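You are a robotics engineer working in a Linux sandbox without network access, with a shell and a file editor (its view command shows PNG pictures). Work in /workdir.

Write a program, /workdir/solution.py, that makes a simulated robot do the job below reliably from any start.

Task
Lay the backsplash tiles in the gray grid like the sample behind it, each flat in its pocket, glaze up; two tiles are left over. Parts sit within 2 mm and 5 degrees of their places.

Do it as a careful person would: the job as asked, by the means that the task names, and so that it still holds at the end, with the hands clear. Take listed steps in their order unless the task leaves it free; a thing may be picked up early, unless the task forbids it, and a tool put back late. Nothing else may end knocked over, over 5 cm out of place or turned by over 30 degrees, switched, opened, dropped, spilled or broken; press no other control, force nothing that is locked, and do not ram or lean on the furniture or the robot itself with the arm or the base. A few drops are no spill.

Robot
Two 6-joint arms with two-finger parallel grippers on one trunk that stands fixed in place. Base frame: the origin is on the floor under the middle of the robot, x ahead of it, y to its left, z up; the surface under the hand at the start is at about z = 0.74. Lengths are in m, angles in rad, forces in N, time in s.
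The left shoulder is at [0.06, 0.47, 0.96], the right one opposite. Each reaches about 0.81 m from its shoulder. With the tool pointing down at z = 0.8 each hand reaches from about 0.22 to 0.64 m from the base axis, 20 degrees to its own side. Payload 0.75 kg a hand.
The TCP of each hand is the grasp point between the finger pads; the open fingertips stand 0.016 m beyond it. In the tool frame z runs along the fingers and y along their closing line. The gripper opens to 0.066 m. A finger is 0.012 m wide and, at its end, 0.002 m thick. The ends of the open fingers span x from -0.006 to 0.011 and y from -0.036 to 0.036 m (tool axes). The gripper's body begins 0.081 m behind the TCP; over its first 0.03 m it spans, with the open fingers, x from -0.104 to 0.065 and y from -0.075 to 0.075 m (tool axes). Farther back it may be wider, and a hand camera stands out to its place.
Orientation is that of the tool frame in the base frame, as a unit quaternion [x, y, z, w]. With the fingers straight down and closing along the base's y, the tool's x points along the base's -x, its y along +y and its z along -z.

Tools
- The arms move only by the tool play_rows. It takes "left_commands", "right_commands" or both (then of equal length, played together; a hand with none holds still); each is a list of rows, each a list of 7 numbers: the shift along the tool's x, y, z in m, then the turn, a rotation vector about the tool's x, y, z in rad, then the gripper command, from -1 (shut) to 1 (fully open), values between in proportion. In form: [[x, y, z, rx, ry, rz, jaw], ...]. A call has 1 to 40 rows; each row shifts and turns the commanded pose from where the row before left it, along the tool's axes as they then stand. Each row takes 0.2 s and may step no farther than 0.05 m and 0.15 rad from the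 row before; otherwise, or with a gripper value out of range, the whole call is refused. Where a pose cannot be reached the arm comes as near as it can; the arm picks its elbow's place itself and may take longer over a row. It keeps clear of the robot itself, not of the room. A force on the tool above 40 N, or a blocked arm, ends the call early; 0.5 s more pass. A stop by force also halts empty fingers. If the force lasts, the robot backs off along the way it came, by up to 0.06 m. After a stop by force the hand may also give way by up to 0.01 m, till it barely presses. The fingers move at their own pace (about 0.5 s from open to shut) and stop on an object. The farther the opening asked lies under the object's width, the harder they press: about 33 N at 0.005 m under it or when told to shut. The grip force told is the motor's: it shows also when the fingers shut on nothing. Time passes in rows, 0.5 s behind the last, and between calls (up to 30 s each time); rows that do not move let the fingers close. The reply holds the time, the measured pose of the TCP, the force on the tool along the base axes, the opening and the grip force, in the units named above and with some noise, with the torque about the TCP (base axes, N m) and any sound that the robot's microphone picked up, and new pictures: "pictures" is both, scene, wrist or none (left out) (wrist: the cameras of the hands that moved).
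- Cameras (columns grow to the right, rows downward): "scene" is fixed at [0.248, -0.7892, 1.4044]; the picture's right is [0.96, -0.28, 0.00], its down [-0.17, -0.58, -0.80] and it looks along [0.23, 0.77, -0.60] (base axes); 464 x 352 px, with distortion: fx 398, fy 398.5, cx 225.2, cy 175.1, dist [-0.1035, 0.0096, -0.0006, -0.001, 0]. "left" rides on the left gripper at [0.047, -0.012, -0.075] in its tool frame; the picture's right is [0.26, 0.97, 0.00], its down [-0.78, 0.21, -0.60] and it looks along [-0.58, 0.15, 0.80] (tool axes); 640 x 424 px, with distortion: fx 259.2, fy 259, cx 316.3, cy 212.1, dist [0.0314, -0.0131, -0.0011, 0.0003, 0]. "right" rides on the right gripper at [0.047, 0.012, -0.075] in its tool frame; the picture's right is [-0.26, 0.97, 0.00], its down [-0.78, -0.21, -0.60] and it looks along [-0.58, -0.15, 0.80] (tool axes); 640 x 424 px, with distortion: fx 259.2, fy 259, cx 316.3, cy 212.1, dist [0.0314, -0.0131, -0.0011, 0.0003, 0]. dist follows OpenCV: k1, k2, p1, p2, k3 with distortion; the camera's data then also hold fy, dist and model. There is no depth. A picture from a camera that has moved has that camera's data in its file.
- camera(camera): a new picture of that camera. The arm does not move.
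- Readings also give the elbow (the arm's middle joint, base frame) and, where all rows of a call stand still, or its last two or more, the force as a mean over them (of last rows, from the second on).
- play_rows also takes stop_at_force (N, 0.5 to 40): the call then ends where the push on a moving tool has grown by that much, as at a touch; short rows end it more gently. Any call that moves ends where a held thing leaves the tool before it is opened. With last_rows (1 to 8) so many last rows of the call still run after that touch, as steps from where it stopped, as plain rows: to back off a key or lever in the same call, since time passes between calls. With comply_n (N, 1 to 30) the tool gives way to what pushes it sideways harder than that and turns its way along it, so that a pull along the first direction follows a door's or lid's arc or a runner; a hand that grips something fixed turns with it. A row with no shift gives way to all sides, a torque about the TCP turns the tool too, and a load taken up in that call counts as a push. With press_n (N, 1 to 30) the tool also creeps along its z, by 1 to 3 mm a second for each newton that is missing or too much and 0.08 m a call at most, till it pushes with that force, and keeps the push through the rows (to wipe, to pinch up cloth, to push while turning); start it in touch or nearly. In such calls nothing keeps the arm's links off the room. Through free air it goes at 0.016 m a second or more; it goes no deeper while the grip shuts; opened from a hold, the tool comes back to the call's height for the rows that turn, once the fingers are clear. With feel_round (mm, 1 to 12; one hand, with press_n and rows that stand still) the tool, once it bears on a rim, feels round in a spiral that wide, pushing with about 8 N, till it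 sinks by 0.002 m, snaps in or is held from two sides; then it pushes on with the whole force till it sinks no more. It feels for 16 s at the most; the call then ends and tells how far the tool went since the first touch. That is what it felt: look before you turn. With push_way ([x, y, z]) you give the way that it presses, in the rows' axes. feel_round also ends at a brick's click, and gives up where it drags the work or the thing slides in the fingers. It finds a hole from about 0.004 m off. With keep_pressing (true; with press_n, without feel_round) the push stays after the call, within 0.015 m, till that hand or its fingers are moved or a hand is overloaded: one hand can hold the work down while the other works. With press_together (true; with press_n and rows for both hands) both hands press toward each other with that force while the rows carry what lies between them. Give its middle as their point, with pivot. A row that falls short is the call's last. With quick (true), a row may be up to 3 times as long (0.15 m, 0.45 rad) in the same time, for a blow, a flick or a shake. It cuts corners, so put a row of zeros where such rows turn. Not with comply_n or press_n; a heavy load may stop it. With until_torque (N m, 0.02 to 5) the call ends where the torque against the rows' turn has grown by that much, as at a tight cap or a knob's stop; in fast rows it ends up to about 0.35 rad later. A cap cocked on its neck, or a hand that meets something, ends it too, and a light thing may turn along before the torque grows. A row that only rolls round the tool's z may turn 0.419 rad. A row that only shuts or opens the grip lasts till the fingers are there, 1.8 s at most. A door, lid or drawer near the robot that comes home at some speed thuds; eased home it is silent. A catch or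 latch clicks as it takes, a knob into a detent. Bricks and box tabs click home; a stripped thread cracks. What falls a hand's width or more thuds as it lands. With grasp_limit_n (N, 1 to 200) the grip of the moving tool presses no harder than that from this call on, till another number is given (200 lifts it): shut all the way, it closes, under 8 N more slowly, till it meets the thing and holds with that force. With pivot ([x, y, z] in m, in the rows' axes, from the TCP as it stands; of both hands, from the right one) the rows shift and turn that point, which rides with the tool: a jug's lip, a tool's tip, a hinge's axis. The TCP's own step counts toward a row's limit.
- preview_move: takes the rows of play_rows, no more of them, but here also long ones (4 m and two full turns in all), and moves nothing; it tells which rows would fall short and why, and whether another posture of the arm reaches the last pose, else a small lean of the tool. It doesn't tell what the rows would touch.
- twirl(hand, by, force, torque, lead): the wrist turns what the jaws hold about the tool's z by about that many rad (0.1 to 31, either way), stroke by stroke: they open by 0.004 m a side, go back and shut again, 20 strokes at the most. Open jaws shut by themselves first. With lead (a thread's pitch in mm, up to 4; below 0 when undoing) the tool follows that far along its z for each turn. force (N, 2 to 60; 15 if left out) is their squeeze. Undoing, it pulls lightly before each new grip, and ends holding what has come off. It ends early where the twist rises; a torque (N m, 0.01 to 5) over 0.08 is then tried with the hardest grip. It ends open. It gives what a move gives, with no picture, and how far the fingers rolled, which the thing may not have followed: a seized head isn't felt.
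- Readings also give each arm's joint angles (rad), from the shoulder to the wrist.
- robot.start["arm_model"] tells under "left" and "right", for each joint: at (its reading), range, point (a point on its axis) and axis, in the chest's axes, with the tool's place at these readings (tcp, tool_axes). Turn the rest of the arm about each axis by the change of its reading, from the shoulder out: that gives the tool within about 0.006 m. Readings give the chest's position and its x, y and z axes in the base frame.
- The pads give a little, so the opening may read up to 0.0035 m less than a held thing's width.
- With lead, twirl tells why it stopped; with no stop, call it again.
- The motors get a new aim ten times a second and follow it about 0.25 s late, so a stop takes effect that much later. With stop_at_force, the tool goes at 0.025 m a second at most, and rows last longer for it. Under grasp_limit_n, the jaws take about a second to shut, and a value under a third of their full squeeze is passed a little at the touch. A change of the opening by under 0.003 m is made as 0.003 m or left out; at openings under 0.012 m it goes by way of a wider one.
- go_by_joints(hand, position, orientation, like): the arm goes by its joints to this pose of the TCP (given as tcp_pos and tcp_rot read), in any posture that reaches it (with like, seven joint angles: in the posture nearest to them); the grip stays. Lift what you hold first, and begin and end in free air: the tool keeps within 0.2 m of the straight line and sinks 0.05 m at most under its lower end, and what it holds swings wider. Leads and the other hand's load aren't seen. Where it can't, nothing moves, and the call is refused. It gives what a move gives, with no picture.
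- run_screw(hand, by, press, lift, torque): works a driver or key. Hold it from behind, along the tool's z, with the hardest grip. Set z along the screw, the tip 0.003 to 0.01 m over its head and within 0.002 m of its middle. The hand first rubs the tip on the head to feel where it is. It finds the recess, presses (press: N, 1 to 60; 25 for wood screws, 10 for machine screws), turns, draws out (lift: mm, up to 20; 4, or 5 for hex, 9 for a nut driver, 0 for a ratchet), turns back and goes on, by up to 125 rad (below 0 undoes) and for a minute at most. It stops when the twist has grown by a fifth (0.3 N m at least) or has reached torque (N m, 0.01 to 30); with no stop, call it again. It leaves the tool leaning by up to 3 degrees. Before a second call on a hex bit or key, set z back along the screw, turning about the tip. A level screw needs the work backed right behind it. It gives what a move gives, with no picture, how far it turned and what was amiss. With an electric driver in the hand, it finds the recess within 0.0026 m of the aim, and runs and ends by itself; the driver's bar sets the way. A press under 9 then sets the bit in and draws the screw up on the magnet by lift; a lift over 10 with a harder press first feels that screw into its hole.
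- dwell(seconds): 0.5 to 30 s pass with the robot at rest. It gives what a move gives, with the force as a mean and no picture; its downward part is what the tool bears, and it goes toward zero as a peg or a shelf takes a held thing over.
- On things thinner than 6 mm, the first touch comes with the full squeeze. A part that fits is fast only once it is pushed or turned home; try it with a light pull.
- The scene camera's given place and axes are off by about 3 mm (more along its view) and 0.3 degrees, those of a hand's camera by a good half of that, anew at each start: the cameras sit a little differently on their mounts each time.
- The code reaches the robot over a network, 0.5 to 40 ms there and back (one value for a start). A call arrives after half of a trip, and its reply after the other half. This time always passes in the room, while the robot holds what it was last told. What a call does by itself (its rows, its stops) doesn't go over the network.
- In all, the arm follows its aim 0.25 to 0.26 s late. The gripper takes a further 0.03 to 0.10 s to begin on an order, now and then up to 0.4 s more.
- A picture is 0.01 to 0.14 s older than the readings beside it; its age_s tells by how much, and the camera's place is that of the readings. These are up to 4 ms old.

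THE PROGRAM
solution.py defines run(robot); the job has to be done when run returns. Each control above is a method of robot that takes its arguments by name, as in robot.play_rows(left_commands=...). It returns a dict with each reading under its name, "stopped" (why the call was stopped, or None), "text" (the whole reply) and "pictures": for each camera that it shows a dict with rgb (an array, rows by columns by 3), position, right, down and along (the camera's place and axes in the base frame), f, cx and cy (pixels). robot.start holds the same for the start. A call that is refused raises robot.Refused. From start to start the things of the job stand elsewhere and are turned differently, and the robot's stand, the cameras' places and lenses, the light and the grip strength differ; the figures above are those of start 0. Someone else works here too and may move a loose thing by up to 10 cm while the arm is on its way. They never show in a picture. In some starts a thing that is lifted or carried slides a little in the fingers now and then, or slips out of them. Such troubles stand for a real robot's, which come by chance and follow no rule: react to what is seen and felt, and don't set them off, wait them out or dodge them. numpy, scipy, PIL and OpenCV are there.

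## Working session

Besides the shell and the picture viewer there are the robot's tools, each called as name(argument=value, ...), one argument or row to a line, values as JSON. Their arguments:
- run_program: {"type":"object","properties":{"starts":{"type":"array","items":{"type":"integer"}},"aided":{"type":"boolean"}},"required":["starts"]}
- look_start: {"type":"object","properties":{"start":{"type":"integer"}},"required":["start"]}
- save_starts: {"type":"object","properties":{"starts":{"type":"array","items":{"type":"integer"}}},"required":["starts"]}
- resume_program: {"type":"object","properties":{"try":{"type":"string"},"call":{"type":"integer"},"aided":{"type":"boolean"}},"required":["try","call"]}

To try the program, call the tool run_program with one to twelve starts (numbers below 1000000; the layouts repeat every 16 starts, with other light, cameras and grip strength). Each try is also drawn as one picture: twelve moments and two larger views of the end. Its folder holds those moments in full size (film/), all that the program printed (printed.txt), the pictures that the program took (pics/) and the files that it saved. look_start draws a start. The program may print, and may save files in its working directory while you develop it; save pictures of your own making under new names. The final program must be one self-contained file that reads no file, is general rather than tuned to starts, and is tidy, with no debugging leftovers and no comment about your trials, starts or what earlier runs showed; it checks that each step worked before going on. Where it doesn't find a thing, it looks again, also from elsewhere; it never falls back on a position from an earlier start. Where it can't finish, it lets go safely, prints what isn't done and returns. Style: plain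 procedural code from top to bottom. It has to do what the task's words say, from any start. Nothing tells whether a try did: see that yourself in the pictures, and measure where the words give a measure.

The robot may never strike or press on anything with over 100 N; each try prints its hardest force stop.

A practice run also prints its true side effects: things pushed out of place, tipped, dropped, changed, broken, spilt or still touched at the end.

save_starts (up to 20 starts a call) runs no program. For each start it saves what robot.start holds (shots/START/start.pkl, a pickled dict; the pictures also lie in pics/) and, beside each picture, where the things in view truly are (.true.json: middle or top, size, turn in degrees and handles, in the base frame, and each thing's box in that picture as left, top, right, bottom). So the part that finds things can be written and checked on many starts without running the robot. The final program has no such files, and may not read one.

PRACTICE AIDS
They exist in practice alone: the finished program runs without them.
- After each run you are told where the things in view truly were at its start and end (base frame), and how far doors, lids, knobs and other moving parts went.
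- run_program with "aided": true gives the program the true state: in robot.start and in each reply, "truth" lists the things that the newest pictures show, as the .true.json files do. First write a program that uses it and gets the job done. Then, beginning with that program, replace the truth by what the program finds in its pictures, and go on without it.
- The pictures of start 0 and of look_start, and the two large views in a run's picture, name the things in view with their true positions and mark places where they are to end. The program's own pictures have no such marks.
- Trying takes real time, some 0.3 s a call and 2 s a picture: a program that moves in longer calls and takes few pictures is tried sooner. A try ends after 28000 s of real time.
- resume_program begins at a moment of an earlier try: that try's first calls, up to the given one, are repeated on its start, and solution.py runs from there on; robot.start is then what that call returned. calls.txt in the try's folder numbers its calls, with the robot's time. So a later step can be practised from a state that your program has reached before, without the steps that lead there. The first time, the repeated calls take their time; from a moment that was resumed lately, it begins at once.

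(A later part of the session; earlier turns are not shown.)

```bash
cd /workdir; cat src/d_plan.py src/e_survey.py
```

```text
# ---------------------------------------------------------------- room for the hand
DEPTH = 0.004           # the fingertips hold a tile this far below its top
CARRY = 0.782           # the lowest point of hand and load between places
TILTS = (0.05, 0.15, 0.25, 0.33, 0.4, 0.47, 0.54, 0.6)
# How much wider than a tile the fingers open, the margin that they then keep from other things, and the cost.
GAPS = ((0.014, 0.003, 0), (0.007, 0.001, 1), (0.0025, -0.0005, 2))
BODY = np.array([[x, y, -0.081] for x in (-0.104, -0.06, -0.02, 0.02, 0.065) for y in np.linspace(-0.075, 0.075, 7)]
                + [[0.07, y, -0.058] for y in (-0.04, 0, 0.04)]
                + [[x, y, -0.15] for x in (-0.09, 0, 0.07) for y in (-0.07, 0, 0.07)])
PLATE = pose(p=(0, 0, 0.835)), np.array([0.21, 0.7])        # the robot's base plate
FINGER_POINTS = np.vstack(FINGER + [FINGER_EDGES[:, 1]])


def both_fingers(points, opening):
    finger = points + [0, opening / 2, 0]
    return np.vstack([finger, finger * [1, -1, 1]])


def hand_points(opening, tips=True):
    return np.vstack([BODY, both_fingers(FINGER_POINTS[tips | (FINGER_POINTS[:, 2] < 0)], opening)])


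def laid(job):
    return [tile["pocket"] for tile in job["tiles"] if tile["laid"]]


def in_hand(job):
    return [arm["held"]["tile"] for arm in job["arms"].values() if arm["held"]]


def loose(job, skip=None):
    return [tile for tile in job["tiles"] if not tile["laid"] and not any(tile is other for other in [skip, *in_hand(job)])]


def as_boxes(things):
    """Upright boxes for headroom(), from the pose of each one's top and its half sizes."""
    return np.array([inv(on_table(T, T[2, 3])) for T, _ in things]), np.array([half for _, half in things])


def obstacles(job, skip=None):
    """What stands on the table, roughly and with a margin."""
    things = [PLATE] + [(tile["pose"], tile["half"] + 0.003) for tile in loose(job, skip)]
    things.append((raised(job["grid"], THICK if laid(job) else RIB), BOARD + 0.003))
    for front, top in ((-0.05, 0.05), (-0.025, 0.1), (0.004, 0.157)):
        things.append((job["sample"] @ pose(p=(0, (0.1 + front) / 2, top)), np.array([0.136, (0.1 - front) / 2])))
    return as_boxes(things)


def near_things(job, skip, margin):
    """What the fingertips may meet: the board, its ribs and each tile."""
    things = [(job["grid"], BOARD), (raised(job["grid"], RIB), half_size((8, 4)) + GROUT)]
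    things += [(job["grid"] @ seat(k)[0], seat(k)[1]) for k in laid(job)]
    things += [(tile["pose"], tile["half"]) for tile in loose(job, skip)]
    return as_boxes([(T, half + margin) for T, half in things])


def headroom(boxes, points):
    """The least height of the points above whatever lies under them."""
    local = np.einsum("bij,pj->bpi", boxes[0][:, :3, :3], points) + boxes[0][:, None, :3, 3]
    over = (abs(local[..., :2]) < boxes[1][:, None]).all(2)
    return min(points[:, 2].min() - TABLE, local[over, 2].min(initial=1.0))


def reachable(q, margin=1.0):
    room = margin * np.array([0.05, 0.02, 0.3, 0.05, 0.05, 0.06])
    return (q > LOW + room).all() and (q < HIGH - room).all()


def can_stand(arm, boxes, T, opening, tips=True, margin=1.0):
    """The joint angles for a tool pose, if the arm reaches it and can lift from it, and the hand has room."""
    q = joints_for(arm, T)
    fine = (reachable(q, margin) and reachable(joints_for(arm, raised(T, 0.035), q), margin)
            and (T[:3, 3] - HAND * T[:3, 2])[0] > 0.2 and headroom(boxes, carry(T, hand_points(opening, tips))) > 0.003)
    return q if fine else None


# ---------------------------------------------------------------- choosing how to carry a tile
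def quarter_turns(T, half):
    """The tile's frames whose y side fits between the fingers."""
    turned = [(T @ pose(rz(k * np.pi / 2)), half[::-1] if k % 2 else half) for k in range(4)]
    return [(frame, size) for frame, size in turned if 2 * size[1] < OPEN - 0.008]


def grip_pose(half, tilt, back=0.0, skew=0.0, roll=0.0, depth=DEPTH):
    """The tool in a tile's frame, with the fingers leaning by tilt and set back from the middle."""
    R = rx(roll) @ rz(skew) @ leaning(0, tilt)
    along = -back * (half[0] - 0.008) - np.interp(tilt, [0.05, 0.5], [0.0045, 0.001])
    return pose(R, [along, 0, -depth] - R @ TIP)


def grips(job, T, half, skip, rough=False):
    """The ways in which a hand reaches a tile that lies at T. Rough ones lie askew, and serve only to shift it.

    A stretched arm costs more, since it moves in coarser steps."""
    boxes, ways = obstacles(job, skip), []
    twists = [(skew, roll) for skew in np.arange(-0.8, 0.9, 0.2) for roll in (0, -0.1, 0.1)] if rough else [(0, 0)]
    for arm in job["arms"].values():
        for frame, size in quarter_turns(T, half):
            for tilt in TILTS[1::2] if rough else TILTS:
                for back in (0, 0.45, 0.9)[:3 - rough] if size[0] > 0.02 else (0,):
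                    for skew, roll in twists:
                        grip = grip_pose(size, tilt, back, skew, roll, DEPTH + 0.0012 * rough)
                        width = (2 * size[1] + 0.01 * abs(np.sin(skew))) / np.cos(skew)
                        q = can_stand(arm, boxes, frame @ grip, width + 0.014, tips=False) if width < 0.056 else None
                        if q is not None:
                            cost = (np.interp(tilt, [0, 0.4, 0.47, 0.6], [0.6, 0, 0.1, 0.9]) + 50 * back * size[0]
                                    + 6 * abs(skew) + 8 * abs(roll) + 0.025 / (HIGH[1] - q[1])
                                    + np.interp(q[2], [0.5, 0.8, 1.1], [1.0, 0.35, 0]))
                            ways.append(dict(arm=arm, frame=frame, half=size, grip=grip, q=q, width=width, cost=cost,
                                             kind=(arm["hand"], *size.round(4), tilt, back)))
    return ways


def takes(job, tile, rough=False):
    """The ways to take a tile. Where it is hemmed in, the fingers open less and may go less deep."""
    near, ways = [near_things(job, tile, margin) for _, margin, _ in GAPS], []
    for way in grips(job, tile["pose"], tile["half"], tile, rough):
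        choices = []
        for boxes, (gap, margin, cost) in zip(near, GAPS):
            tips = carry(way["frame"] @ way["grip"], both_fingers(FINGER_END, way["width"] + gap))
            short = max(0, margin - headroom(boxes, tips))
            choices.append((cost + 1200 * short, short, gap))
        hemmed, short, gap = min(choices)
        if short < 0.0025:
            ways.append(dict(way, grip=raised(way["grip"], short), gap=gap, hemmed=hemmed, cost=way["cost"] + hemmed))
    return ways


def crowding(job, way):
    """How many of the two fingers come down beside a laid tile."""
    tips = carry(way["frame"] @ way["grip"], both_fingers(FINGER_END, way["width"] + 0.005))
    boxes = near_things(job, None, 0.003)
    return sum(headroom(boxes, finger) < 0.001 for finger in np.split(tips, 2))


def approach(job, way):
    """By which hand and from which side a pocket is reached."""
    return way["arm"]["hand"], round(yaw_of(inv(job["grid"]) @ way["frame"]) / (np.pi / 2)) % 4


def lays(job, tile):
    """The ways to hold a tile in its pocket."""
    middle, half = seat(tile["pocket"])
    others = dict(job, tiles=[other for other in job["tiles"] if other is not tile])
    return [dict(way, cost=way["cost"] + 0.8 * crowding(others, way) + 0.5 * tile["approaches"].count(approach(job, way)))
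            for way in grips(job, job["grid"] @ middle, half, tile)]


def easiest(ways, count):
    return sorted(ways, key=lambda way: way["cost"])[:count]


def swing(a, b):
    return 0.15 * abs(a["q"] - b["q"]).max()


def disc(radius):
    return np.array([[r * np.cos(a), r * np.sin(a), 0] for r in (0, radius / 2, radius) for a in np.arange(0, 6.28, 0.35)])


def free_spots(job, tile):
    """Places on the near part of the table with room for the tile and the fingers, nearest to the middle first."""
    boxes, room = obstacles(job, tile), disc(np.linalg.norm(tile["half"]) + 0.012)
    spots = [np.array([x, y, TABLE + 0.005]) for x in np.arange(0.32, 0.56, 0.03) for y in np.arange(-0.3, 0.31, 0.03)]
    spots.sort(key=lambda spot: np.hypot(spot[0] - 0.33, spot[1]))
    return [spot for spot in spots if headroom(boxes, room + spot) > 0]


def stop_over(job, tile, firsts, seconds):
    """A way to take the tile and a place to set it down, from where it can go on to its pocket."""
    boxes, plans = obstacles(job, tile), []
    firsts = [way for arm in job["arms"].values() for way in easiest([way for way in firsts if way["arm"] is arm], 2)]
    for spot in free_spots(job, tile):
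        for yaw in np.arange(0, 6.28, np.pi / 6):
            T = flat(spot[0], spot[1], yaw, FLOOR)
            for first in firsts:
                q = can_stand(first["arm"], boxes, T @ first["grip"], first["width"] + 0.014, margin=2)
                if q is None:
                    continue
                put = dict(first, frame=T, q=q)
                onward = next((way["cost"] for way in easiest(seconds, 12) for frame, size in quarter_turns(T, first["half"])
                               if np.allclose(size, way["half"])
                               and can_stand(way["arm"], boxes, frame @ way["grip"], way["width"] + 0.014, margin=3) is not None), None)
                if onward is not None:
                    plans.append((first["cost"] + swing(first, put) + onward, first, put))
        if len(plans) > 40:
            break
    return min(plans, key=lambda plan: plan[0]) if plans else None


def plan_move(job, tile, seconds):
    """How to take a tile and where to bring it: (take, put, whether put is its pocket), or None."""
    firsts = takes(job, tile)
    if not firsts:
        return None
    direct = min(((first["hemmed"] + second["cost"] + swing(first, second), first, second) for second in seconds
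                  for first in firsts if first["kind"] == second["kind"]), key=lambda plan: plan[0], default=None)
    least = min(way["hemmed"] for way in firsts) + min(way["cost"] for way in seconds)
    if direct is None or direct[0] > least + 2.0 + 2 * tile["stops"]:
        staged = stop_over(job, tile, firsts, seconds)
        if staged:
            return staged[1], staged[2], False
    return direct and (direct[1], direct[2], True)


# ---------------------------------------------------------------- getting about
def travel(job, arm, T):
    """Go to a tool pose: up, then level and low across the table, drawn in where something is in the way."""
    points = hand_points(arm["width"])
    if arm["held"]:
        points = np.vstack([points, carry(arm["held"]["part"], corners(arm["held"]["half"]))])
    boxes = obstacles(job)
    height = CARRY + 0.015 * any(tile["lost"] or tile["astray"] for tile in loose(job))
    up = np.array([0, -1.0, 0, 0, 1, 0])

    def lowest(q):
        return carry(tool_at(arm, q), points)[:, 2].min()

    rise = straight(arm, raised(tool_at(arm), max(0, height - lowest(arm["q"]))))
    first, last = rise[-1], joints_for(arm, raised(T, max(0, height - lowest(joints_for(arm, T)))))
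    parts = np.linspace(0, 1, 3 + int(abs((last - first) * [10, 10, 10, 7, 7, 7]).max()))[1:-1]
    for draw_in, over in ((0, 0), (0.2, 0), (0.4, 0), (0.6, 0), (0.4, 0.05), (0.5, 0.1), (0.6, 0.16)):
        route = []
        for part in parts:
            bump = np.sin(np.pi * part) ** 0.6
            q = first + (last - first) * part + bump * draw_in * np.array([0, -0.5, 1, 0, -0.5, 0])
            level = lowest(first) + (lowest(last) - lowest(first)) * part + bump * over
            for _ in range(2):
                q = q + up * np.clip((level - lowest(q)) * 0.01 / (lowest(q + 0.01 * up) - lowest(q)), -0.3, 0.3)
            route.append(np.clip(q, LOW, HIGH))
        if min(headroom(boxes, carry(tool_at(arm, q), points)) for q in route) > 0.01:
            break
    trace("travel", draw_in, over, len(parts))  #dbg
    if not follow(job, arm, rise + route + [last] + straight(arm, T, last)[:-1] + [joints_for(arm, T)], 0.04, learn=0):
        return False
    set_aim(job, arm, arm["aim"])
    return abs(miss(arm, np.eye(4), T)[:3]).max() < 0.015


def parking(arm):
    side = SIDE[arm["hand"]]
    return pose(leaning(-0.6 * side, 0), (0.28, 0.36 * side, 0.95))


def park(job, arm):
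    return np.linalg.norm(tool_at(arm)[:3, 3] - parking(arm)[:3, 3]) < 0.03 or travel(job, arm, parking(arm))


def make_way(job, arm):
    """Park the other arm."""
    return all(park(job, other) for other in job["arms"].values() if other is not arm)


# ---------------------------------------------------------------- getting to know the scene
# Where a hand looks from, for the left one: heading, tilt, distance.
GRID_VIEWS = [(-0.8, 0.45, 0.32), (-0.9, 0.15, 0.24), (-1.6, 0.6, 0.22), (-2.2, 0.1, 0.26), (-0.2, 0.1, 0.28),
              (0.0, 0.7, 0.24), (0.7, 0.35, 0.24)]
# The same for the table, with the spot (x, y) that it looks at.
TABLE_VIEWS = [(0.62, 0.22, -0.6, 0.6, 0.27), (0.45, 0.2, -0.9, 0.4, 0.28), (0.54, 0.36, -0.5, 0.45, 0.28)]
MORE_VIEWS = [(0.68, 0.34, -0.4, 0.75, 0.25), (0.38, 0.36, -1.2, 0.2, 0.25), (0.35, 0.05, -1.2, 0.3, 0.25),
              (0.58, 0.08, -1.0, 0.6, 0.25), (0.5, 0.25, 0.6, 0.3, 0.22), (0.74, 0.18, -0.8, 0.85, 0.3)]


def viewpoint(arm, x, y, heading, tilt, distance):
    """The tool pose from which the camera sees a spot on the table between the fingers."""
    R, eye = leaning(heading * SIDE[arm["hand"]], tilt), arm["mount"][:3, 3]
    ray = [0.02, 0, 0.016] - eye
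    return pose(R, [x, y, FLOOR] - R @ (eye + distance * ray / np.linalg.norm(ray)))


def can_look(arm, boxes, T, room=0.02):
    return (reachable(joints_for(arm, T), 2) and (T[:3, 3] - HAND * T[:3, 2])[0] > 0.2
            and headroom(boxes, carry(T, hand_points(OPEN))) > room)


def look_from(job, arm, T):
    arm["jaw"] = 1.0
    return look(job, arm) if make_way(job, arm) and travel(job, arm, T) else None


def look_at(job, arm, x, y, heading, tilt, distance, room=0.02):
    """A picture of a spot on the table, from as near to the wanted viewpoint as the arm gets. None if it can't."""
    T, boxes = viewpoint(arm, x, y, heading, tilt, distance), obstacles(job)
    inward = (shoulder(arm["hand"]) - T[:3, 3]) * [1, 1, 0]
    for part in np.arange(0, 0.4, 0.04):
        if can_look(arm, boxes, pose(p=part * inward) @ T, room):
            return look_from(job, arm, pose(p=part * inward) @ T)
    return None


def unlike(tile, new):
    """How much two sightings differ in colour."""
    a, b = tile["tint"], new["tint"]
    return np.linalg.norm(tile["looks"] - new["looks"]) + (np.linalg.norm(a[:2] / a[2] - b[:2] / b[2]) if a[2] * b[2] else 0.1)


def note_tiles(job, view):
    """Update the list of loose tiles from a view. Returns those that it shows."""
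    boards = [(T, BOARD) for T in [*job["places"], job["grid"], mosaic_of(job["sample"])]]
    found, seen = [new for new in loose_tiles(view) if not hidden(view["pose"][:3, 3], new["pose"][None, :3, 3], boards)[0]], []
    for near in (True, False):
        for new in [new for new in found if "tile" not in new]:
            alike = [tile for tile in loose(job) if np.allclose(tile["half"], new["half"]) and not any(tile is other for other in seen)]
            if near:
                alike = [tile for tile in alike if np.linalg.norm(tile["pose"][:2, 3] - new["pose"][:2, 3]) < 0.02]
            else:
                alike = [tile for tile in alike if unlike(tile, new) < 0.6 and (job["wanted"] or is_gone(view, tile))]
            if alike:
                tile = new["tile"] = min(alike, key=lambda tile: unlike(tile, new) - 0.06 * tile["lost"])
                if not near or tile["lost"] or new["weight"] > 0.6 * tile["weight"] and not tile["astray"]:
                    tile.update(pose=new["pose"], weight=new["weight"], lost=False, astray=False)
                tile["samples"].append(new["looks"])
                tile.update(looks=np.median(tile["samples"], 0), tint=tile["tint"] + new["tint"])
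                seen.append(tile)
            elif not near and not job["wanted"]:
                seen.append(dict(new, samples=[new["looks"]], pocket=None, laid=False, checked=False, lost=False, astray=False,
                                 waits=False, stops=0, tries=0, approaches=[]))
                job["tiles"].append(seen[-1])
    return seen


def is_gone(view, tile):
    """Whether the view shows bare table where the tile was."""
    colour, table = glaze_colour(view, tile["pose"], tile["half"]), table_colour(view)
    return colour is not None and table is not None and np.linalg.norm(hues(colour) - hues(table)) < 0.12


def first_sight(job):
    """Find the grid, and the sample if it shows, in the pictures that the hands take where they start."""
    for hand in ("right", "left"):
        arm = job["arms"][hand]
        view = arm["lens"] = look(job, arm)
        mount = fit_mount([view], arm["nominal"])
        if mount is not None:
            arm["mount"] = arm["camera"] = mount
        view["pose"] = camera_at(arm, view["q"])
        fit = find_grid(job, view, job["grid"], *((0.08, 16) if job["places"] else (0.25, 180)))
        if fit:
            job["places"] = job["places"] or [on_table(view["pose"] @ fit["pose"], FLOOR)]
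            note_sighting(job, arm, view, fit)
            calibrate(job)
            note_sample(job, dict(view, pose=job["grid"] @ inv(fit["pose"])))
    for arm in job["arms"].values():
        set_aim(job, arm, aim_for(arm, arm["q"], np.zeros(6)))


def note_sample(job, view):
    stand = find_sample(view)
    if stand is not None:
        job["sample"] = stand
        for k, seen in sample_colours(view, stand).items():
            job["glazes"].setdefault(k, []).append(seen)
    return stand is not None


def study(job, arm):
    """Look at the grid and the table from many sides: this calibrates the arm and finds the tiles on its side."""
    side, views, count = SIDE[arm["hand"]], [], 0
    for spec in GRID_VIEWS + TABLE_VIEWS:
        spot = (job["grid"][0, 3], job["grid"][1, 3], *spec) if len(spec) == 3 else (spec[0], spec[1] * side, *spec[2:])
        view = look_at(job, arm, *spot, room=0.02 if count > 2 else 0.04)
        if view is None:
            continue
        views.append(view)
        fit = job["places"] and find_grid(job, view, job["grid"], 0.06, 12)
        if not fit and len(spec) == 3:
            fit = find_grid(job, view, job["grid"], 0.2, 180)
        trace("study", spec, fit and (fit["count"], round(fit["share"], 2)))  #dbg
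        if fit:
            place = on_table(view["pose"] @ fit["pose"], FLOOR)
            if not job["places"] or np.linalg.norm(place[:2, 3] - job["grid"][:2, 3]) > (0.015 if count > 2 else 0.04):
                job["places"].append(place)
            note_sighting(job, arm, view, fit)
            count += 1
            if count < 4:
                calibrate(job)
    mount = fit_mount(views, arm["nominal"]) if views else None
    if count < 3 or mount is None:
        return False
    arm["mount"] = mount
    misfit = calibrate(job)
    trace("calibrated", misfit, np.degrees(arm["offsets"]), untwist(inv(arm["mount"]) @ arm["camera"]) * 1000)  #dbg
    job["views"] += views
    for view in job["views"]:
        view["pose"] = camera_at(view["arm"], view["q"])
    return np.median(misfit) < 6


def read_sample(job):
    """Place the sample and read its colours, from the views taken so far and, if need be, from more."""
    def enough():
        readings = [job["glazes"].get(k, []) for k in range(len(POCKETS))]
        return all(readings) and sum(all(washed for _, washed in reading) for reading in readings) < 3

    for view in sorted(job["views"], key=lambda view: -view["pose"][0, 2])[:4]:
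        if note_sample(job, view) and enough():
            return True
    for hand, aside, distance in (("left", 0, 0.3), ("right", 0, 0.3), ("right", -0.1, 0.2), ("left", 0.1, 0.2)):
        view = look_at(job, job["arms"][hand], job["sample"][0, 3] + 0.04, job["sample"][1, 3] + aside, -0.35, 0.9, distance)
        if view is not None and note_sample(job, view) and enough():
            return True
    return len(job["glazes"]) == len(POCKETS)


def side_hues(job, tile):
    """The hues of a tile's sides, after a nearer look at them if they have hardly been seen."""
    x, y = tile["pose"][:2, 3]
    for heading in (-0.6, 0.2, -1.4):
        if tile["tint"][2] < 3:
            view = look_at(job, job["arms"]["left" if y > 0 else "right"], x, y, heading, 0.9, 0.19)
            if view is not None:
                note_tiles(job, view)
    return tile["tint"][:2] / tile["tint"][2] if tile["tint"][2] else tile["looks"][:2]


def match_tiles(job):
    """Give each pocket the tile of its shape that looks most like the sample's."""
    tiles = job["tiles"]
    glazes = np.array([np.median([seen for seen, washed in readings if not washed] or [seen for seen, _ in readings], 0)
                       for _, readings in sorted(job["glazes"].items())])
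    cost = np.array([[np.linalg.norm(glaze - tile["looks"]) + 100 * (abs(np.sort(seat(k)[1]) - np.sort(tile["half"])).max() > 0.001)
                      for tile in tiles] for k, glaze in enumerate(glazes)]).reshape(len(POCKETS), -1)
    for k, glaze in enumerate(glazes):
        # Between near colours, such as cream and white, it tells on which side of their mean each one lies.
        rivals = np.flatnonzero(cost[k] < min(cost[k].min(initial=1), 0.3) + 0.2)
        lean = glaze[:2] - glazes[np.linalg.norm(glazes - glaze, axis=1) < 0.25, :2].mean(0)
        if len(rivals) > 1 and np.linalg.norm(lean) > 0.015:
            seen = np.array([side_hues(job, tiles[n]) for n in rivals])
            cost[k, rivals] = cost[k].min() - (seen - seen.mean(0)) @ lean / np.linalg.norm(lean)
            trace("rivals", k, lean, seen.tolist(), [true_name(job, tiles[n]) for n in rivals])  #dbg
    for k, n in zip(*linear_sum_assignment(cost)):
        trace("match", k, glazes[k], tiles[n]["looks"], round(cost[k, n], 2), tiles[n]["pose"][:2, 3], true_name(job, tiles[n]))  #dbg
        if cost[k, n] < 0.75:
            tiles[n]["pocket"] = k
            job["wanted"].append(tiles[n])


def search_table(job, done, first):
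    """Look over the table from more places, with this hand first, till done() holds."""
    for hand in sorted(SIDE, key=lambda hand: hand != first):
        for x, y, *how in MORE_VIEWS + TABLE_VIEWS:
            if done():
                return True
            view = look_at(job, job["arms"][hand], x, y * SIDE[hand], *how)
            if view is not None:
                note_tiles(job, view)
    return done()


def survey(job):
    """Find the grid, the sample and the tiles. Returns what is amiss, or None."""
    first_sight(job)
    for hand in ("right", "left"):
        if not study(job, job["arms"][hand]) and not study(job, job["arms"][hand]):
            return "the grid could not be measured"
    if not read_sample(job):
        return "the sample could not be read"
    for view in job["views"]:
        note_tiles(job, view)
    fewer = "left" if 2 * sum(tile["pose"][1, 3] > job["grid"][1, 3] for tile in job["tiles"]) <= len(job["tiles"]) else "right"
    search_table(job, lambda: len(job["tiles"]) >= len(POCKETS) + SPARE, fewer)
    match_tiles(job)
    job.update(views=[], places=[])
    return None
```

```bash
cd /workdir; cat src/f_work.py
```

```text
# ---------------------------------------------------------------- taking a tile
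def nearest_frame(T, half, wanted):
    """The frame of a tile at T that is turned most like the wanted one."""
    period = np.pi / 2 if np.isclose(half[0], half[1]) else np.pi
    return T @ pose(rz(period * np.round(wrap(yaw_of(wanted) - yaw_of(T)) / period)))


def well_seen(fit):
    return fit["share"] > 0.6 and fit["sides"][::2].max() > 0.3 and fit["sides"][1::2].max() > 0.2


def vantage(job, way, skip):
    """A tool pose above a grip, from where the camera sees the tile well and from another side than at the grip."""
    arm, frame, boxes = way["arm"], way["frame"], obstacles(job, skip)
    outline = carry(frame, tile_edges(np.ones(3), way["half"] + 0.004)[0])

    def slant(T):
        eye = (T @ arm["mount"])[:3, 3] - frame[:3, 3]
        return eye[:2] / eye[2]

    def worth(T):
        q = joints_for(arm, T)
        sight = sample(arm["lens"]["free"], project(arm["lens"], carry(inv(T @ arm["mount"]), outline))) > 5
        fine = reachable(q) and abs(q - way["q"]).max() < 1 and headroom(boxes, carry(T, hand_points(OPEN))) > 0.01
        return 5 * fine + 2 * min(sight.mean(), 0.8) + min(0.45, np.linalg.norm(slant(T) - slant(raised(frame, 0.012) @ way["grip"])))

    return max((pose(p=rz(yaw_of(frame)) @ [ahead, aside, 0.04]) @ frame @ way["grip"]
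                for ahead in (0, -0.025, 0.03, 0.055) for aside in (0, -0.045, 0.045)), key=worth)


def sight_tile(job, tile, way):
    """Look at a loose tile from two places, ending right above the grip. Returns its frame, or None."""
    arm, half, was = way["arm"], way["half"], tile["pose"]
    lean = [0.02 if tile["astray"] else 0.005] * 2
    first = look_from(job, arm, vantage(job, way, tile))
    if first is None:
        return None
    seen = any(tile is other for other in note_tiles(job, first))
    frame = nearest_frame(tile["pose"] @ inv(was) @ way["frame"], half, way["frame"])
    fit = fit_tile([first], frame, half, [0.002, 0.002, 0.002, *lean, 0.02] if tile["astray"] else [0.005, 0.005, 0.002, *lean, 0.05],
                   search=8 if seen else 12 if tile["astray"] else 24)
    trace("first", seen, round(fit["share"], 2), fit["sides"], untwist(inv(way["frame"]) @ fit["pose"]) * 1000)  #dbg
    moved = untwist(inv(way["frame"]) @ fit["pose"])
    tile["lost"] = not seen and not well_seen(fit)
    if not well_seen(fit) or np.linalg.norm(moved[:2]) > 0.015 or abs(moved[5]) > 0.15:
        return None
    above = raised(fit["pose"], way["frame"][2, 3] - fit["pose"][2, 3] + 0.014) @ way["grip"]
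    room = headroom(near_things(job, tile, 0.004), carry(above, both_fingers(FINGER_END, OPEN)))
    if not follow(job, arm, straight(arm, raised(above, max(0, 0.008 - room)))):
        return None
    fit = fit_tile([first, look(job, arm)], fit["pose"], half, [0.002, 0.002, 0.003, *lean, 0.02], search=12)
    trace("second", round(fit["share"], 2), fit["sides"], untwist(inv(way["frame"]) @ fit["pose"]) * 1000)  #dbg
    return fit["pose"] if well_seen(fit) else None


def take(job, tile, way):
    """Close the fingers on a loose tile. Returns whether they hold it."""
    arm, part, frame = way["arm"], inv(way["grip"]), sight_tile(job, tile, way)
    if frame is None:
        return False
    set_opening(job, arm, way["width"] + way["gap"], rest=2 if way["hemmed"] else 0)
    height, slope = 0.006 if way["hemmed"] else 0.0015, slope_down(arm, part)
    above = frame @ pose(p=(*(0.4 * height * slope), height))
    if not (follow(job, arm, straight(arm, raised(above, 0.0015) @ way["grip"]))
            and settle(job, arm, part, above, np.array([0.0015, min(0.001, way["gap"] / 6), 0.0015, 0.015, 0.03, 0.02]), slope)):
        return False
    sink(job, arm, part, frame[2, 3])
    trace("down", way["gap"], miss(arm, inv(way["grip"]), frame) * 1000)  #dbg
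    if miss(arm, part, frame)[2] < -0.0025:
        return False
    relax(job, arm)
    set_opening(job, arm, 0, rest=4)
    trace("shut", arm["width"], arm["squeeze"], miss(arm, inv(way["grip"]), frame) * 1000)  #dbg
    grasp = squared(inv(tool_at(arm)) @ frame)
    arm["held"] = dict(tile=tile, half=way["half"], grasp=grasp, part=grasp)
    arm["load"] = 2200 * THICK * 4 * way["half"].prod()
    return gripped(arm)


def squared(part):
    """A held tile's frame in the tool's as the pads leave it: amid the fingers and square to them."""
    turn = np.arctan2(part[2, 0], part[0, 0])
    return pose(ry(-turn) @ np.diag([1.0, -1, -1]), part[:3, 3] * [1, 0, 1])


def gripped(arm):
    return abs(arm["width"] + 0.0012 - 2 * arm["held"]["half"][1]) < 0.003


def let_go(job, arm, gap):
    """Open the fingers this much wider than the tile, and note it as lying right under where it was held."""
    held = arm["held"]
    upright = pose(rz(np.pi / 2 * (held["half"][0] < held["half"][1])))
    held["tile"].update(pose=on_table(tool_at(arm) @ held["part"] @ upright, FLOOR), weight=0, astray=False)
    relax(job, arm)
    arm["held"], arm["load"] = None, 0.0
    set_opening(job, arm, 2 * held["half"][1] + gap, rest=3)


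def see_held(arm, view):
    """Measure anew how the tile sits in the fingers: first as it was taken, then as if it had slid."""
    held, tool = arm["held"], tool_at(arm, view["q"])
    for x, z, pitch, search in ((0.0015, 0.0008, 0.01, 8), (0.005, 0.003, 0.15, 36)):
        fit = fit_tile([view], tool @ held["grasp"], held["half"], [x, 0.0003, z, 0.005, pitch, 0.005], search=search)
        trace("held", round(fit["share"], 2), fit["sides"], untwist(inv(tool @ held["grasp"]) @ fit["pose"]) * 1000)  #dbg
        if fit["share"] > 0.7 and fit["sides"][::2].max() > 0.5:
            held["part"] = inv(tool) @ fit["pose"]
            if search > 8:
                held["grasp"] = squared(held["part"])
            return True
    return False


def set_down(job, arm, frame):
    """Put the held tile on the table at this place. Returns whether it lies there."""
    held = arm["held"]
    if not (travel(job, arm, raised(frame, CARRY - TABLE) @ inv(held["part"])) and gripped(arm)):
        return False
    see_held(arm, look(job, arm))
    follow(job, arm, straight(arm, raised(frame, 0.006) @ inv(held["part"])))
    sink(job, arm, held["part"], FLOOR)
    trace("set down", miss(arm, held["part"], frame) * 1000)  #dbg
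    if miss(arm, held["part"], frame)[2] < -0.007 or not gripped(arm):
        return False
    let_go(job, arm, 0.014)
    held["tile"]["stops"] += 1
    return True


def empty_hand(job, arm):
    """After a step has failed: put down what the hand still holds, or note that it has lost it."""
    held = arm["held"]
    if not held:
        return
    places = [flat(x, y, yaw, FLOOR) for x, y, _ in free_spots(job, held["tile"]) for yaw in np.arange(0, 6.28, np.pi / 6)]
    boxes, tried = obstacles(job), []
    for frame in places:
        if not gripped(arm) or len(tried) > 3:
            break
        q = can_stand(arm, boxes, frame @ inv(held["part"]), OPEN, tips=False, margin=2)
        if q is not None and all(np.linalg.norm(frame[:2, 3] - spot) > 0.08 for spot in tried):
            tried.append(frame[:2, 3])
            if set_down(job, arm, frame):
                return
    let_go(job, arm, 0.002)
    held["tile"]["lost"] = True
    follow(job, arm, straight(arm, raised(tool_at(arm), 0.012)), learn=0)


def shift_tile(job, tile):
    """Take a tile that no straight grip reaches in a skew one. Draw it nearer, barely lifted, if it lies on the table."""
    for way in easiest(takes(job, tile, rough=True), 1):
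        trace("shift", way["arm"]["hand"], way["cost"], way["gap"])  #dbg
        arm, boxes = way["arm"], obstacles(job, tile)
        inward = (shoulder(arm["hand"]) - tile["pose"][:3, 3]) * [1, 1, 0]
        shifts = [rz(turn) @ inward * length / np.linalg.norm(inward) for length in (0.07, 0.04) for turn in (0, 0.4, -0.4, 0.8, -0.8)]
        ring = tile["pose"][:3, 3] + disc(np.linalg.norm(tile["half"])) - [0, 0, 0.005]
        shift = next((shift for shift in shifts if headroom(boxes, ring + shift) > 0), shifts[5])
        take(job, tile, way)
        if arm["held"] and not tile["astray"]:
            end = pose(p=shift) @ tool_at(arm)
            route = straight(arm, raised(tool_at(arm), 0.004))
            route += straight(arm, raised(end, 0.004), route[-1], 0.008)
            follow(job, arm, route + straight(arm, end, route[-1]), 0.012)
            trace("dragged", arm["width"], shift)  #dbg
            let_go(job, arm, 0.02)
            tile["lost"] = True
        empty_hand(job, arm)


# ---------------------------------------------------------------- laying a tile
def see_grid(job, view, covers=(), guess=None):
    """Measure the grid anew in a near view: about the guess, about its last place, then farther round.

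    Returns its pose, or None."""
    eye = inv(view["pose"])
    covers = [(eye @ T, half) for T, half in [*covers, *((tile["pose"], tile["half"]) for tile in loose(job))]]
    for start, shift, turn, search in [(guess, 0.0015, 0.004, 12), (job["grid"], 0.004, 0.012, 26), (None, 0.002, 0.006, 14)]:
        if search == 14:
            found = find_grid(job, view, job["grid"], 0.13, 48, covers)
            trace("grid searched", found and (found["count"], round(found["share"], 2)))  #dbg
            start = found and on_table(view["pose"] @ found["pose"], FLOOR)
        if start is None:
            continue
        fit = fit_grid(view, eye @ start, [shift, shift, shift * 0.6, 0.003, 0.003, turn], (2, 1.5, 1.5), laid(job), covers, search)
        trace("grid", search, fit["count"], round(fit["share"], 2), round(fit["least"], 2), untwist(inv(start) @ view["pose"] @ fit["pose"]) * 1000)  #dbg
        if fit["count"] >= 24 and (fit["least"] > 0.62 or fit["share"] > 0.82):
            job["grid"] = on_table(view["pose"] @ fit["pose"], FLOOR)
            return view["pose"] @ fit["pose"]
    return None


def seek_grid(job, arm):
    """Look for the grid from farther off."""
    for spec in GRID_VIEWS:
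        view = look_at(job, arm, *job["grid"][:2, 3], *spec)
        fit = view and find_grid(job, view, job["grid"], 0.16, 180)
        if fit:
            job["grid"] = on_table(view["pose"] @ fit["pose"], FLOOR)
            return True
    return False


def sight_pocket(job, arm, guess=None):
    """Look at the held tile and at the grid under it. Returns the grid's pose, or None."""
    view = look(job, arm)
    if not (gripped(arm) and see_held(arm, view)):
        return None
    return see_grid(job, view, [(tool_at(arm, view["q"]) @ arm["held"]["part"], arm["held"]["half"])], guess)


def hover(job, arm, in_grid):
    """Carry the held tile till it is seen to hang over its pocket. Returns the grid's pose, or None."""
    for _ in range(3):
        tool = job["grid"] @ in_grid @ inv(arm["held"]["part"])
        if can_stand(arm, obstacles(job), tool, 2 * arm["held"]["half"][1], tips=False, margin=0.3) is None:
            return None
        if not travel(job, arm, raised(tool, 0.022)):
            return None
        grid = sight_pocket(job, arm)
        if grid is None or np.linalg.norm(miss(arm, arm["held"]["part"], grid @ in_grid)[:2]) < 0.012:
            return grid
    return None


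def offside(arm, frame):
    """How far the held tile's lower corners stand beside those of this frame, and its middle above it."""
    points = corners(arm["held"]["half"])
    off = carry(inv(frame) @ tool_at(arm) @ arm["held"]["part"], points) - points
    return abs(off[:, :2]).max(), off[:, 2].mean()


def lower(job, arm, in_grid, rest):
    """Line the held tile up with its pocket by sight and lower it between the ribs, to this height above the floor.

    Returns whether it is where it drops into place when let go."""
    under, allowed = pose(p=(0, 0, -THICK)), np.array([0.00035, 0.00035, 0.0012, 0.015, 0.02, 0.0004 / arm["held"]["half"].max()])
    grid, high = hover(job, arm, in_grid), True
    for attempt in range(6):
        if grid is None or not gripped(arm):
            return False
        part, target = arm["held"]["part"] @ under, grid @ in_grid @ under
        slope = slope_down(arm, part)
        above = pose(p=(*(0.0028 * slope), 0.0075))
        if high:
            follow(job, arm, straight(arm, raised(target, 0.016) @ inv(part)))
            settle(job, arm, part, raised(target, 0.016), np.array([0.0008, 0.0008, 0.002, 0.03, 0.03, 0.015]), tries=5)
        follow(job, arm, straight(arm, target @ above @ inv(part)), learn=0)
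        settle(job, arm, part, target @ above, 2.5 * allowed, slope, 3)
        grid = sight_pocket(job, arm, grid) if gripped(arm) else None
        if grid is None:
            return False
        part, target = arm["held"]["part"] @ under, grid @ in_grid @ under
        high = offside(arm, grid @ in_grid)[1] > THICK - 0.0015
        if high or not settle(job, arm, part, target @ above, allowed, slope, 10) and attempt < 2:
            trace("again", high, miss(arm, part, target) * 1000)  #dbg
            continue
        trace("over", attempt, rest, miss(arm, part, target) * 1000, slope, arm["q"], true_offset(job, arm["held"]["tile"]))  #dbg
        sink(job, arm, part, target[2, 3] + rest)
        if 0.003 < offside(arm, grid @ in_grid)[1] < 0.0038:
            sink(job, arm, part, target[2, 3] + 0.001)
        aside, height = offside(arm, grid @ in_grid)
        trace("landed" if height < 0.003 and aside < 0.0018 else "blocked", miss(arm, part, target) * 1000, round(aside * 1000, 1), true_offset(job, arm["held"]["tile"]))  #dbg
        if height < 0.003 and aside < 0.0018:
            return gripped(arm)
        grid = sight_pocket(job, arm, grid)
        if grid is not None:
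            aside, height = offside(arm, grid @ in_grid)
            trace("seen", round(aside * 1000, 1), round(height * 1000, 1), true_offset(job, arm["held"]["tile"]))  #dbg
            if height < 0.0062 and aside < 0.0009 + 0.00015 * attempt:
                return True
    return False


def lay(job, tile, way):
    """Put the held tile into its pocket and let go."""
    arm, crowded = way["arm"], crowding(job, way)
    tile["approaches"].append(approach(job, way))
    if not lower(job, arm, inv(job["grid"]) @ way["frame"], 0.0018 if crowded else 0.001):
        return
    let_go(job, arm, 0.0016 if crowded else 0.005)
    trace("released", crowded, arm["width"], true_offset(job, tile))  #dbg
    tile["laid"] = True
    follow(job, arm, straight(arm, raised(tool_at(arm), 0.012)), learn=0)


# ---------------------------------------------------------------- checking, and finding what has gone astray
def over_board(job, point, margin=0.0):
    return (abs(carry(inv(job["grid"]), point))[:2] < BOARD + margin).all()


def near_views(job, spot, distance):
    """Pictures of a spot from three sides. Over the grid, their places are measured by it."""
    boxes, ways, slants, views = obstacles(job), [], [], []
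    for arm in job["arms"].values():
        for heading in np.arange(-2.4, 1.3, 0.3):
            for tilt in np.arange(0, 0.95, 0.1):
                T = viewpoint(arm, *spot[:2], heading, tilt, distance)
                if can_look(arm, boxes, T, 0.012):
                    eye = (T @ arm["mount"])[:3, 3] - [*spot[:2], FLOOR]
                    ways.append((arm, T, joints_for(arm, T), eye[:2] / eye[2]))

    def worth(way):
        arm, _, q, slant = way
        apart = min([0.55] + [np.linalg.norm(slant - other) for other in slants])
        return apart - 0.5 * abs(np.linalg.norm(slant) - 0.3) - 0.1 * abs(q - arm["q"]).max()

    while ways and len(views) < 3 and len(slants) < 5:
        arm, T, _, slant = max(ways, key=worth)
        slants.append(slant)
        view = look_from(job, arm, T)
        grid = view and (see_grid(job, view) if over_board(job, spot, 0.03) else job["grid"])
        trace("near", arm["hand"], slant, grid is not None)  #dbg
        if grid is not None:
            views.append(dict(view, pose=inv(grid) @ view["pose"]))
    return [dict(view, pose=job["grid"] @ view["pose"]) for view in views]


def is_seated(job, views, tile):
    """Whether the views show the tile flat in its pocket, glaze up."""
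    middle, half = seat(tile["pocket"])
    T = job["grid"] @ middle
    others = [(job["grid"] @ seat(k)[0], seat(k)[1] - 0.002) for k in laid(job) if k != tile["pocket"]]
    home = fit_tile(views, T, half, [0.0003, 0.0003, 0.0003, 0.003, 0.003, 0.006], (2, 1.5, 1.5), others=others)
    free = fit_tile(views, raised(T, 0.001), half, [0.002, 0.002, 0.0015, 0.08, 0.08, 0.04], search=12, others=others)
    colour = off_colour(views, T, dict(tile, half=half))
    trace_seat(job, views, tile)  #dbg
    trace("seat", tile["pocket"], len(views), round(home["share"], 2), home["sides"], round(free["share"], 2), free["sides"], untwist(inv(T) @ free["pose"]) * 1000, round(colour, 2), true_offset(job, tile))  #dbg
    return home["sides"].min() > 0.3 and home["share"] > max(0.7, free["share"] - 0.2) and colour < 0.6


def check(job, tile):
    """Look at a laid tile, and at the other unchecked ones that show beside it. If it isn't seated it counts as lost."""
    middle, half = seat(tile["pocket"])
    views = near_views(job, (job["grid"] @ middle)[:3, 3], 0.16)
    for other in job["tiles"]:
        if other["laid"] and not other["checked"] and len(views) > 1:
            other["checked"] = is_seated(job, views, other)
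    if not tile["checked"]:
        tile.update(laid=False, lost=True, pose=job["grid"] @ middle @ pose(rz(np.pi / 2 * (half[0] < half[1]))))


def find_stray(job, views, tile, spot):
    """The pose of a tile that lies in any way near a spot: on the grid, on other tiles, or against them. Or None."""
    known = [(job["grid"] @ seat(k)[0])[:3, 3] for k in laid(job)] + [other["pose"][:3, 3] for other in loose(job, tile) if not other["lost"]]
    found = []
    for T in likely_places(views, tile, spot, 12):
        fit = fit_tile(views, T, tile["half"], [0.003, 0.003, 0.004, 0.2, 0.2, 0.08], (6, 5, 4, 3, 2, 2, 2))
        middle, colour = fit["pose"][:3, 3], off_colour(views, fit["pose"], tile)
        trace("stray?", round(fit["share"], 2), fit["sides"], round(colour, 2), untwist(inv(job["grid"]) @ fit["pose"]) * 1000)  #dbg
        if (fit["share"] > 0.65 and fit["sides"].min() > 0.2 and colour < 0.5
                and middle[2] > FLOOR + (THICK - 0.001 if over_board(job, middle) else -0.004)
                and all(np.linalg.norm(middle - other) > 0.008 for other in known)):
            found.append((fit["share"] - 0.4 * colour, fit["pose"]))
    return max(found, key=lambda entry: entry[0])[1] if found else None


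def find_near(job, tile, spot):
    """Look for a lost tile round a spot. Returns whether it is found, be it in its pocket after all."""
    views = near_views(job, spot, 0.18)
    for view in views:
        note_tiles(job, view)
    if not tile["lost"] or len(views) < 2:
        return not tile["lost"]
    seated = is_seated(job, views, tile)
    if not seated:
        T = find_stray(job, views, tile, spot)
        trace_stray(job, views, tile, spot, T)  #dbg
        if T is None:
            return False
        middle, half = seat(tile["pocket"])
        points = carry(inv(job["grid"] @ middle) @ T, corners(tile["half"], 0))
        seated = abs(abs(points[:, :2]) - half).max() < 0.0013 and points[:, 2].max() < 0.003
        tile["pose"] = T
    tile.update(lost=False, astray=not seated, laid=seated, checked=seated)
    return True


def find_again(job, tile):
    """Look for a tile that is not where it was: round that place first, then all over the table and the grid."""
    hand = "left" if tile["pose"][1, 3] > 0 else "right"
    return (find_near(job, tile, tile["pose"][:3, 3]) or search_table(job, lambda: not tile["lost"], hand)
            or any(find_near(job, tile, carry(job["grid"], np.array([x, 0, 0]))) for x in (-0.06, 0.06)))


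# ---------------------------------------------------------------- drawing the grid within reach
def hardest_pocket(job, shift):
    """The cost of the best grip at the worst empty pocket, were the grid shifted so."""
    moved = dict(job, grid=pose(p=shift) @ job["grid"])
    return max(min((way["cost"] for way in grips(moved, moved["grid"] @ seat(k)[0], seat(k)[1], None)), default=9)
               for k in range(len(POCKETS)) if k not in laid(job))


def wanted_shift(job):
    """The least shift of the grid, over free table, that brings its empty pockets within reach. None if none helps."""
    boxes = [part[:-4] for part in obstacles(job)]
    outline = carry(job["grid"], tile_edges(np.ones(3), BOARD + 0.008)[0]) - [0, 0, 0.005]
    best = hardest_pocket(job, np.zeros(3)) - 0.3, None
    for length in (0.02, 0.032, 0.042, 0.07, 0.1):
        if best[0] < (1.7 if length < 0.05 else 8):
            break
        for bearing in np.radians([180, 158, 202, 135, 225]):
            shift = length * np.array([np.cos(bearing), np.sin(bearing), 0])
            cost = hardest_pocket(job, shift) + 0.6 * (headroom(boxes, outline + shift) < 0)
            best = (cost, shift) if cost < best[0] else best
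    return best[1]


def pull_grid(job, shift):
    """Pinch a rib between empty pockets and slide the grid by this shift."""
    boxes, ways, toward = obstacles(job), [], shift / np.linalg.norm(shift)
    around = np.array([[x, y, 0] for x in (-0.016, 0.014) for y in (-0.013, 0.013)])
    for point, along in zip(*rib_points([0.5])):
        for turn in (0, np.pi):
            rib = pose(rz(np.arctan2(along[1], along[0]) + turn), point)
            lever = job["grid"][:3, :3] @ point
            if np.isin(owners_at(carry(rib, around)), laid(job)).any():
                continue
            for arm in job["arms"].values():
                for tilt in TILTS[:6]:
                    grip = grip_pose(np.zeros(2), tilt, depth=0)
                    if all(can_stand(arm, boxes, pose(p=part * shift) @ job["grid"] @ rib @ grip, 0.016, False, 2) is not None for part in (0, 1)):
                        ways.append((3 * abs(np.cross(lever, toward)[2]) - lever @ toward + 0.05 * tilt, arm, rib, grip))
    if not ways:
        return
    _, arm, rib, grip = min(ways, key=lambda way: way[0])
    set_opening(job, arm, 0.016, rest=0)
    if not (make_way(job, arm) and travel(job, arm, raised(job["grid"] @ rib, 0.03) @ grip)):
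        return
    grid = see_grid(job, look(job, arm))
    if grid is None or np.linalg.norm(miss(arm, inv(grip), grid @ rib)[:2]) > 0.012:
        seek_grid(job, arm)
        return
    follow(job, arm, straight(arm, raised(grid @ rib, 0.006) @ grip))
    settle(job, arm, inv(grip), raised(grid @ rib, 0.005), np.array([0.002, 0.001, 0.002, 0.03, 0.03, 0.03]))
    sink(job, arm, inv(grip), (grid @ rib)[2, 3] - 0.0005)
    relax(job, arm)
    set_opening(job, arm, 0, rest=4)
    trace("pinched", arm["width"], miss(arm, inv(grip), grid @ rib) * 1000, shift)  #dbg
    follow(job, arm, straight(arm, pose(p=shift) @ tool_at(arm), step=0.006), 0.006, learn=0)
    trace("pulled", arm["width"], miss(arm, inv(grip), pose(p=shift) @ grid @ rib) * 1000)  #dbg
    relax(job, arm)
    set_opening(job, arm, 0.012, rest=4)
    job["grid"] = pose(p=shift) @ job["grid"]
    seek_grid(job, arm)
    trace("now", untwist(inv(pose(p=shift) @ grid) @ job["grid"]) * 1000)  #dbg
```

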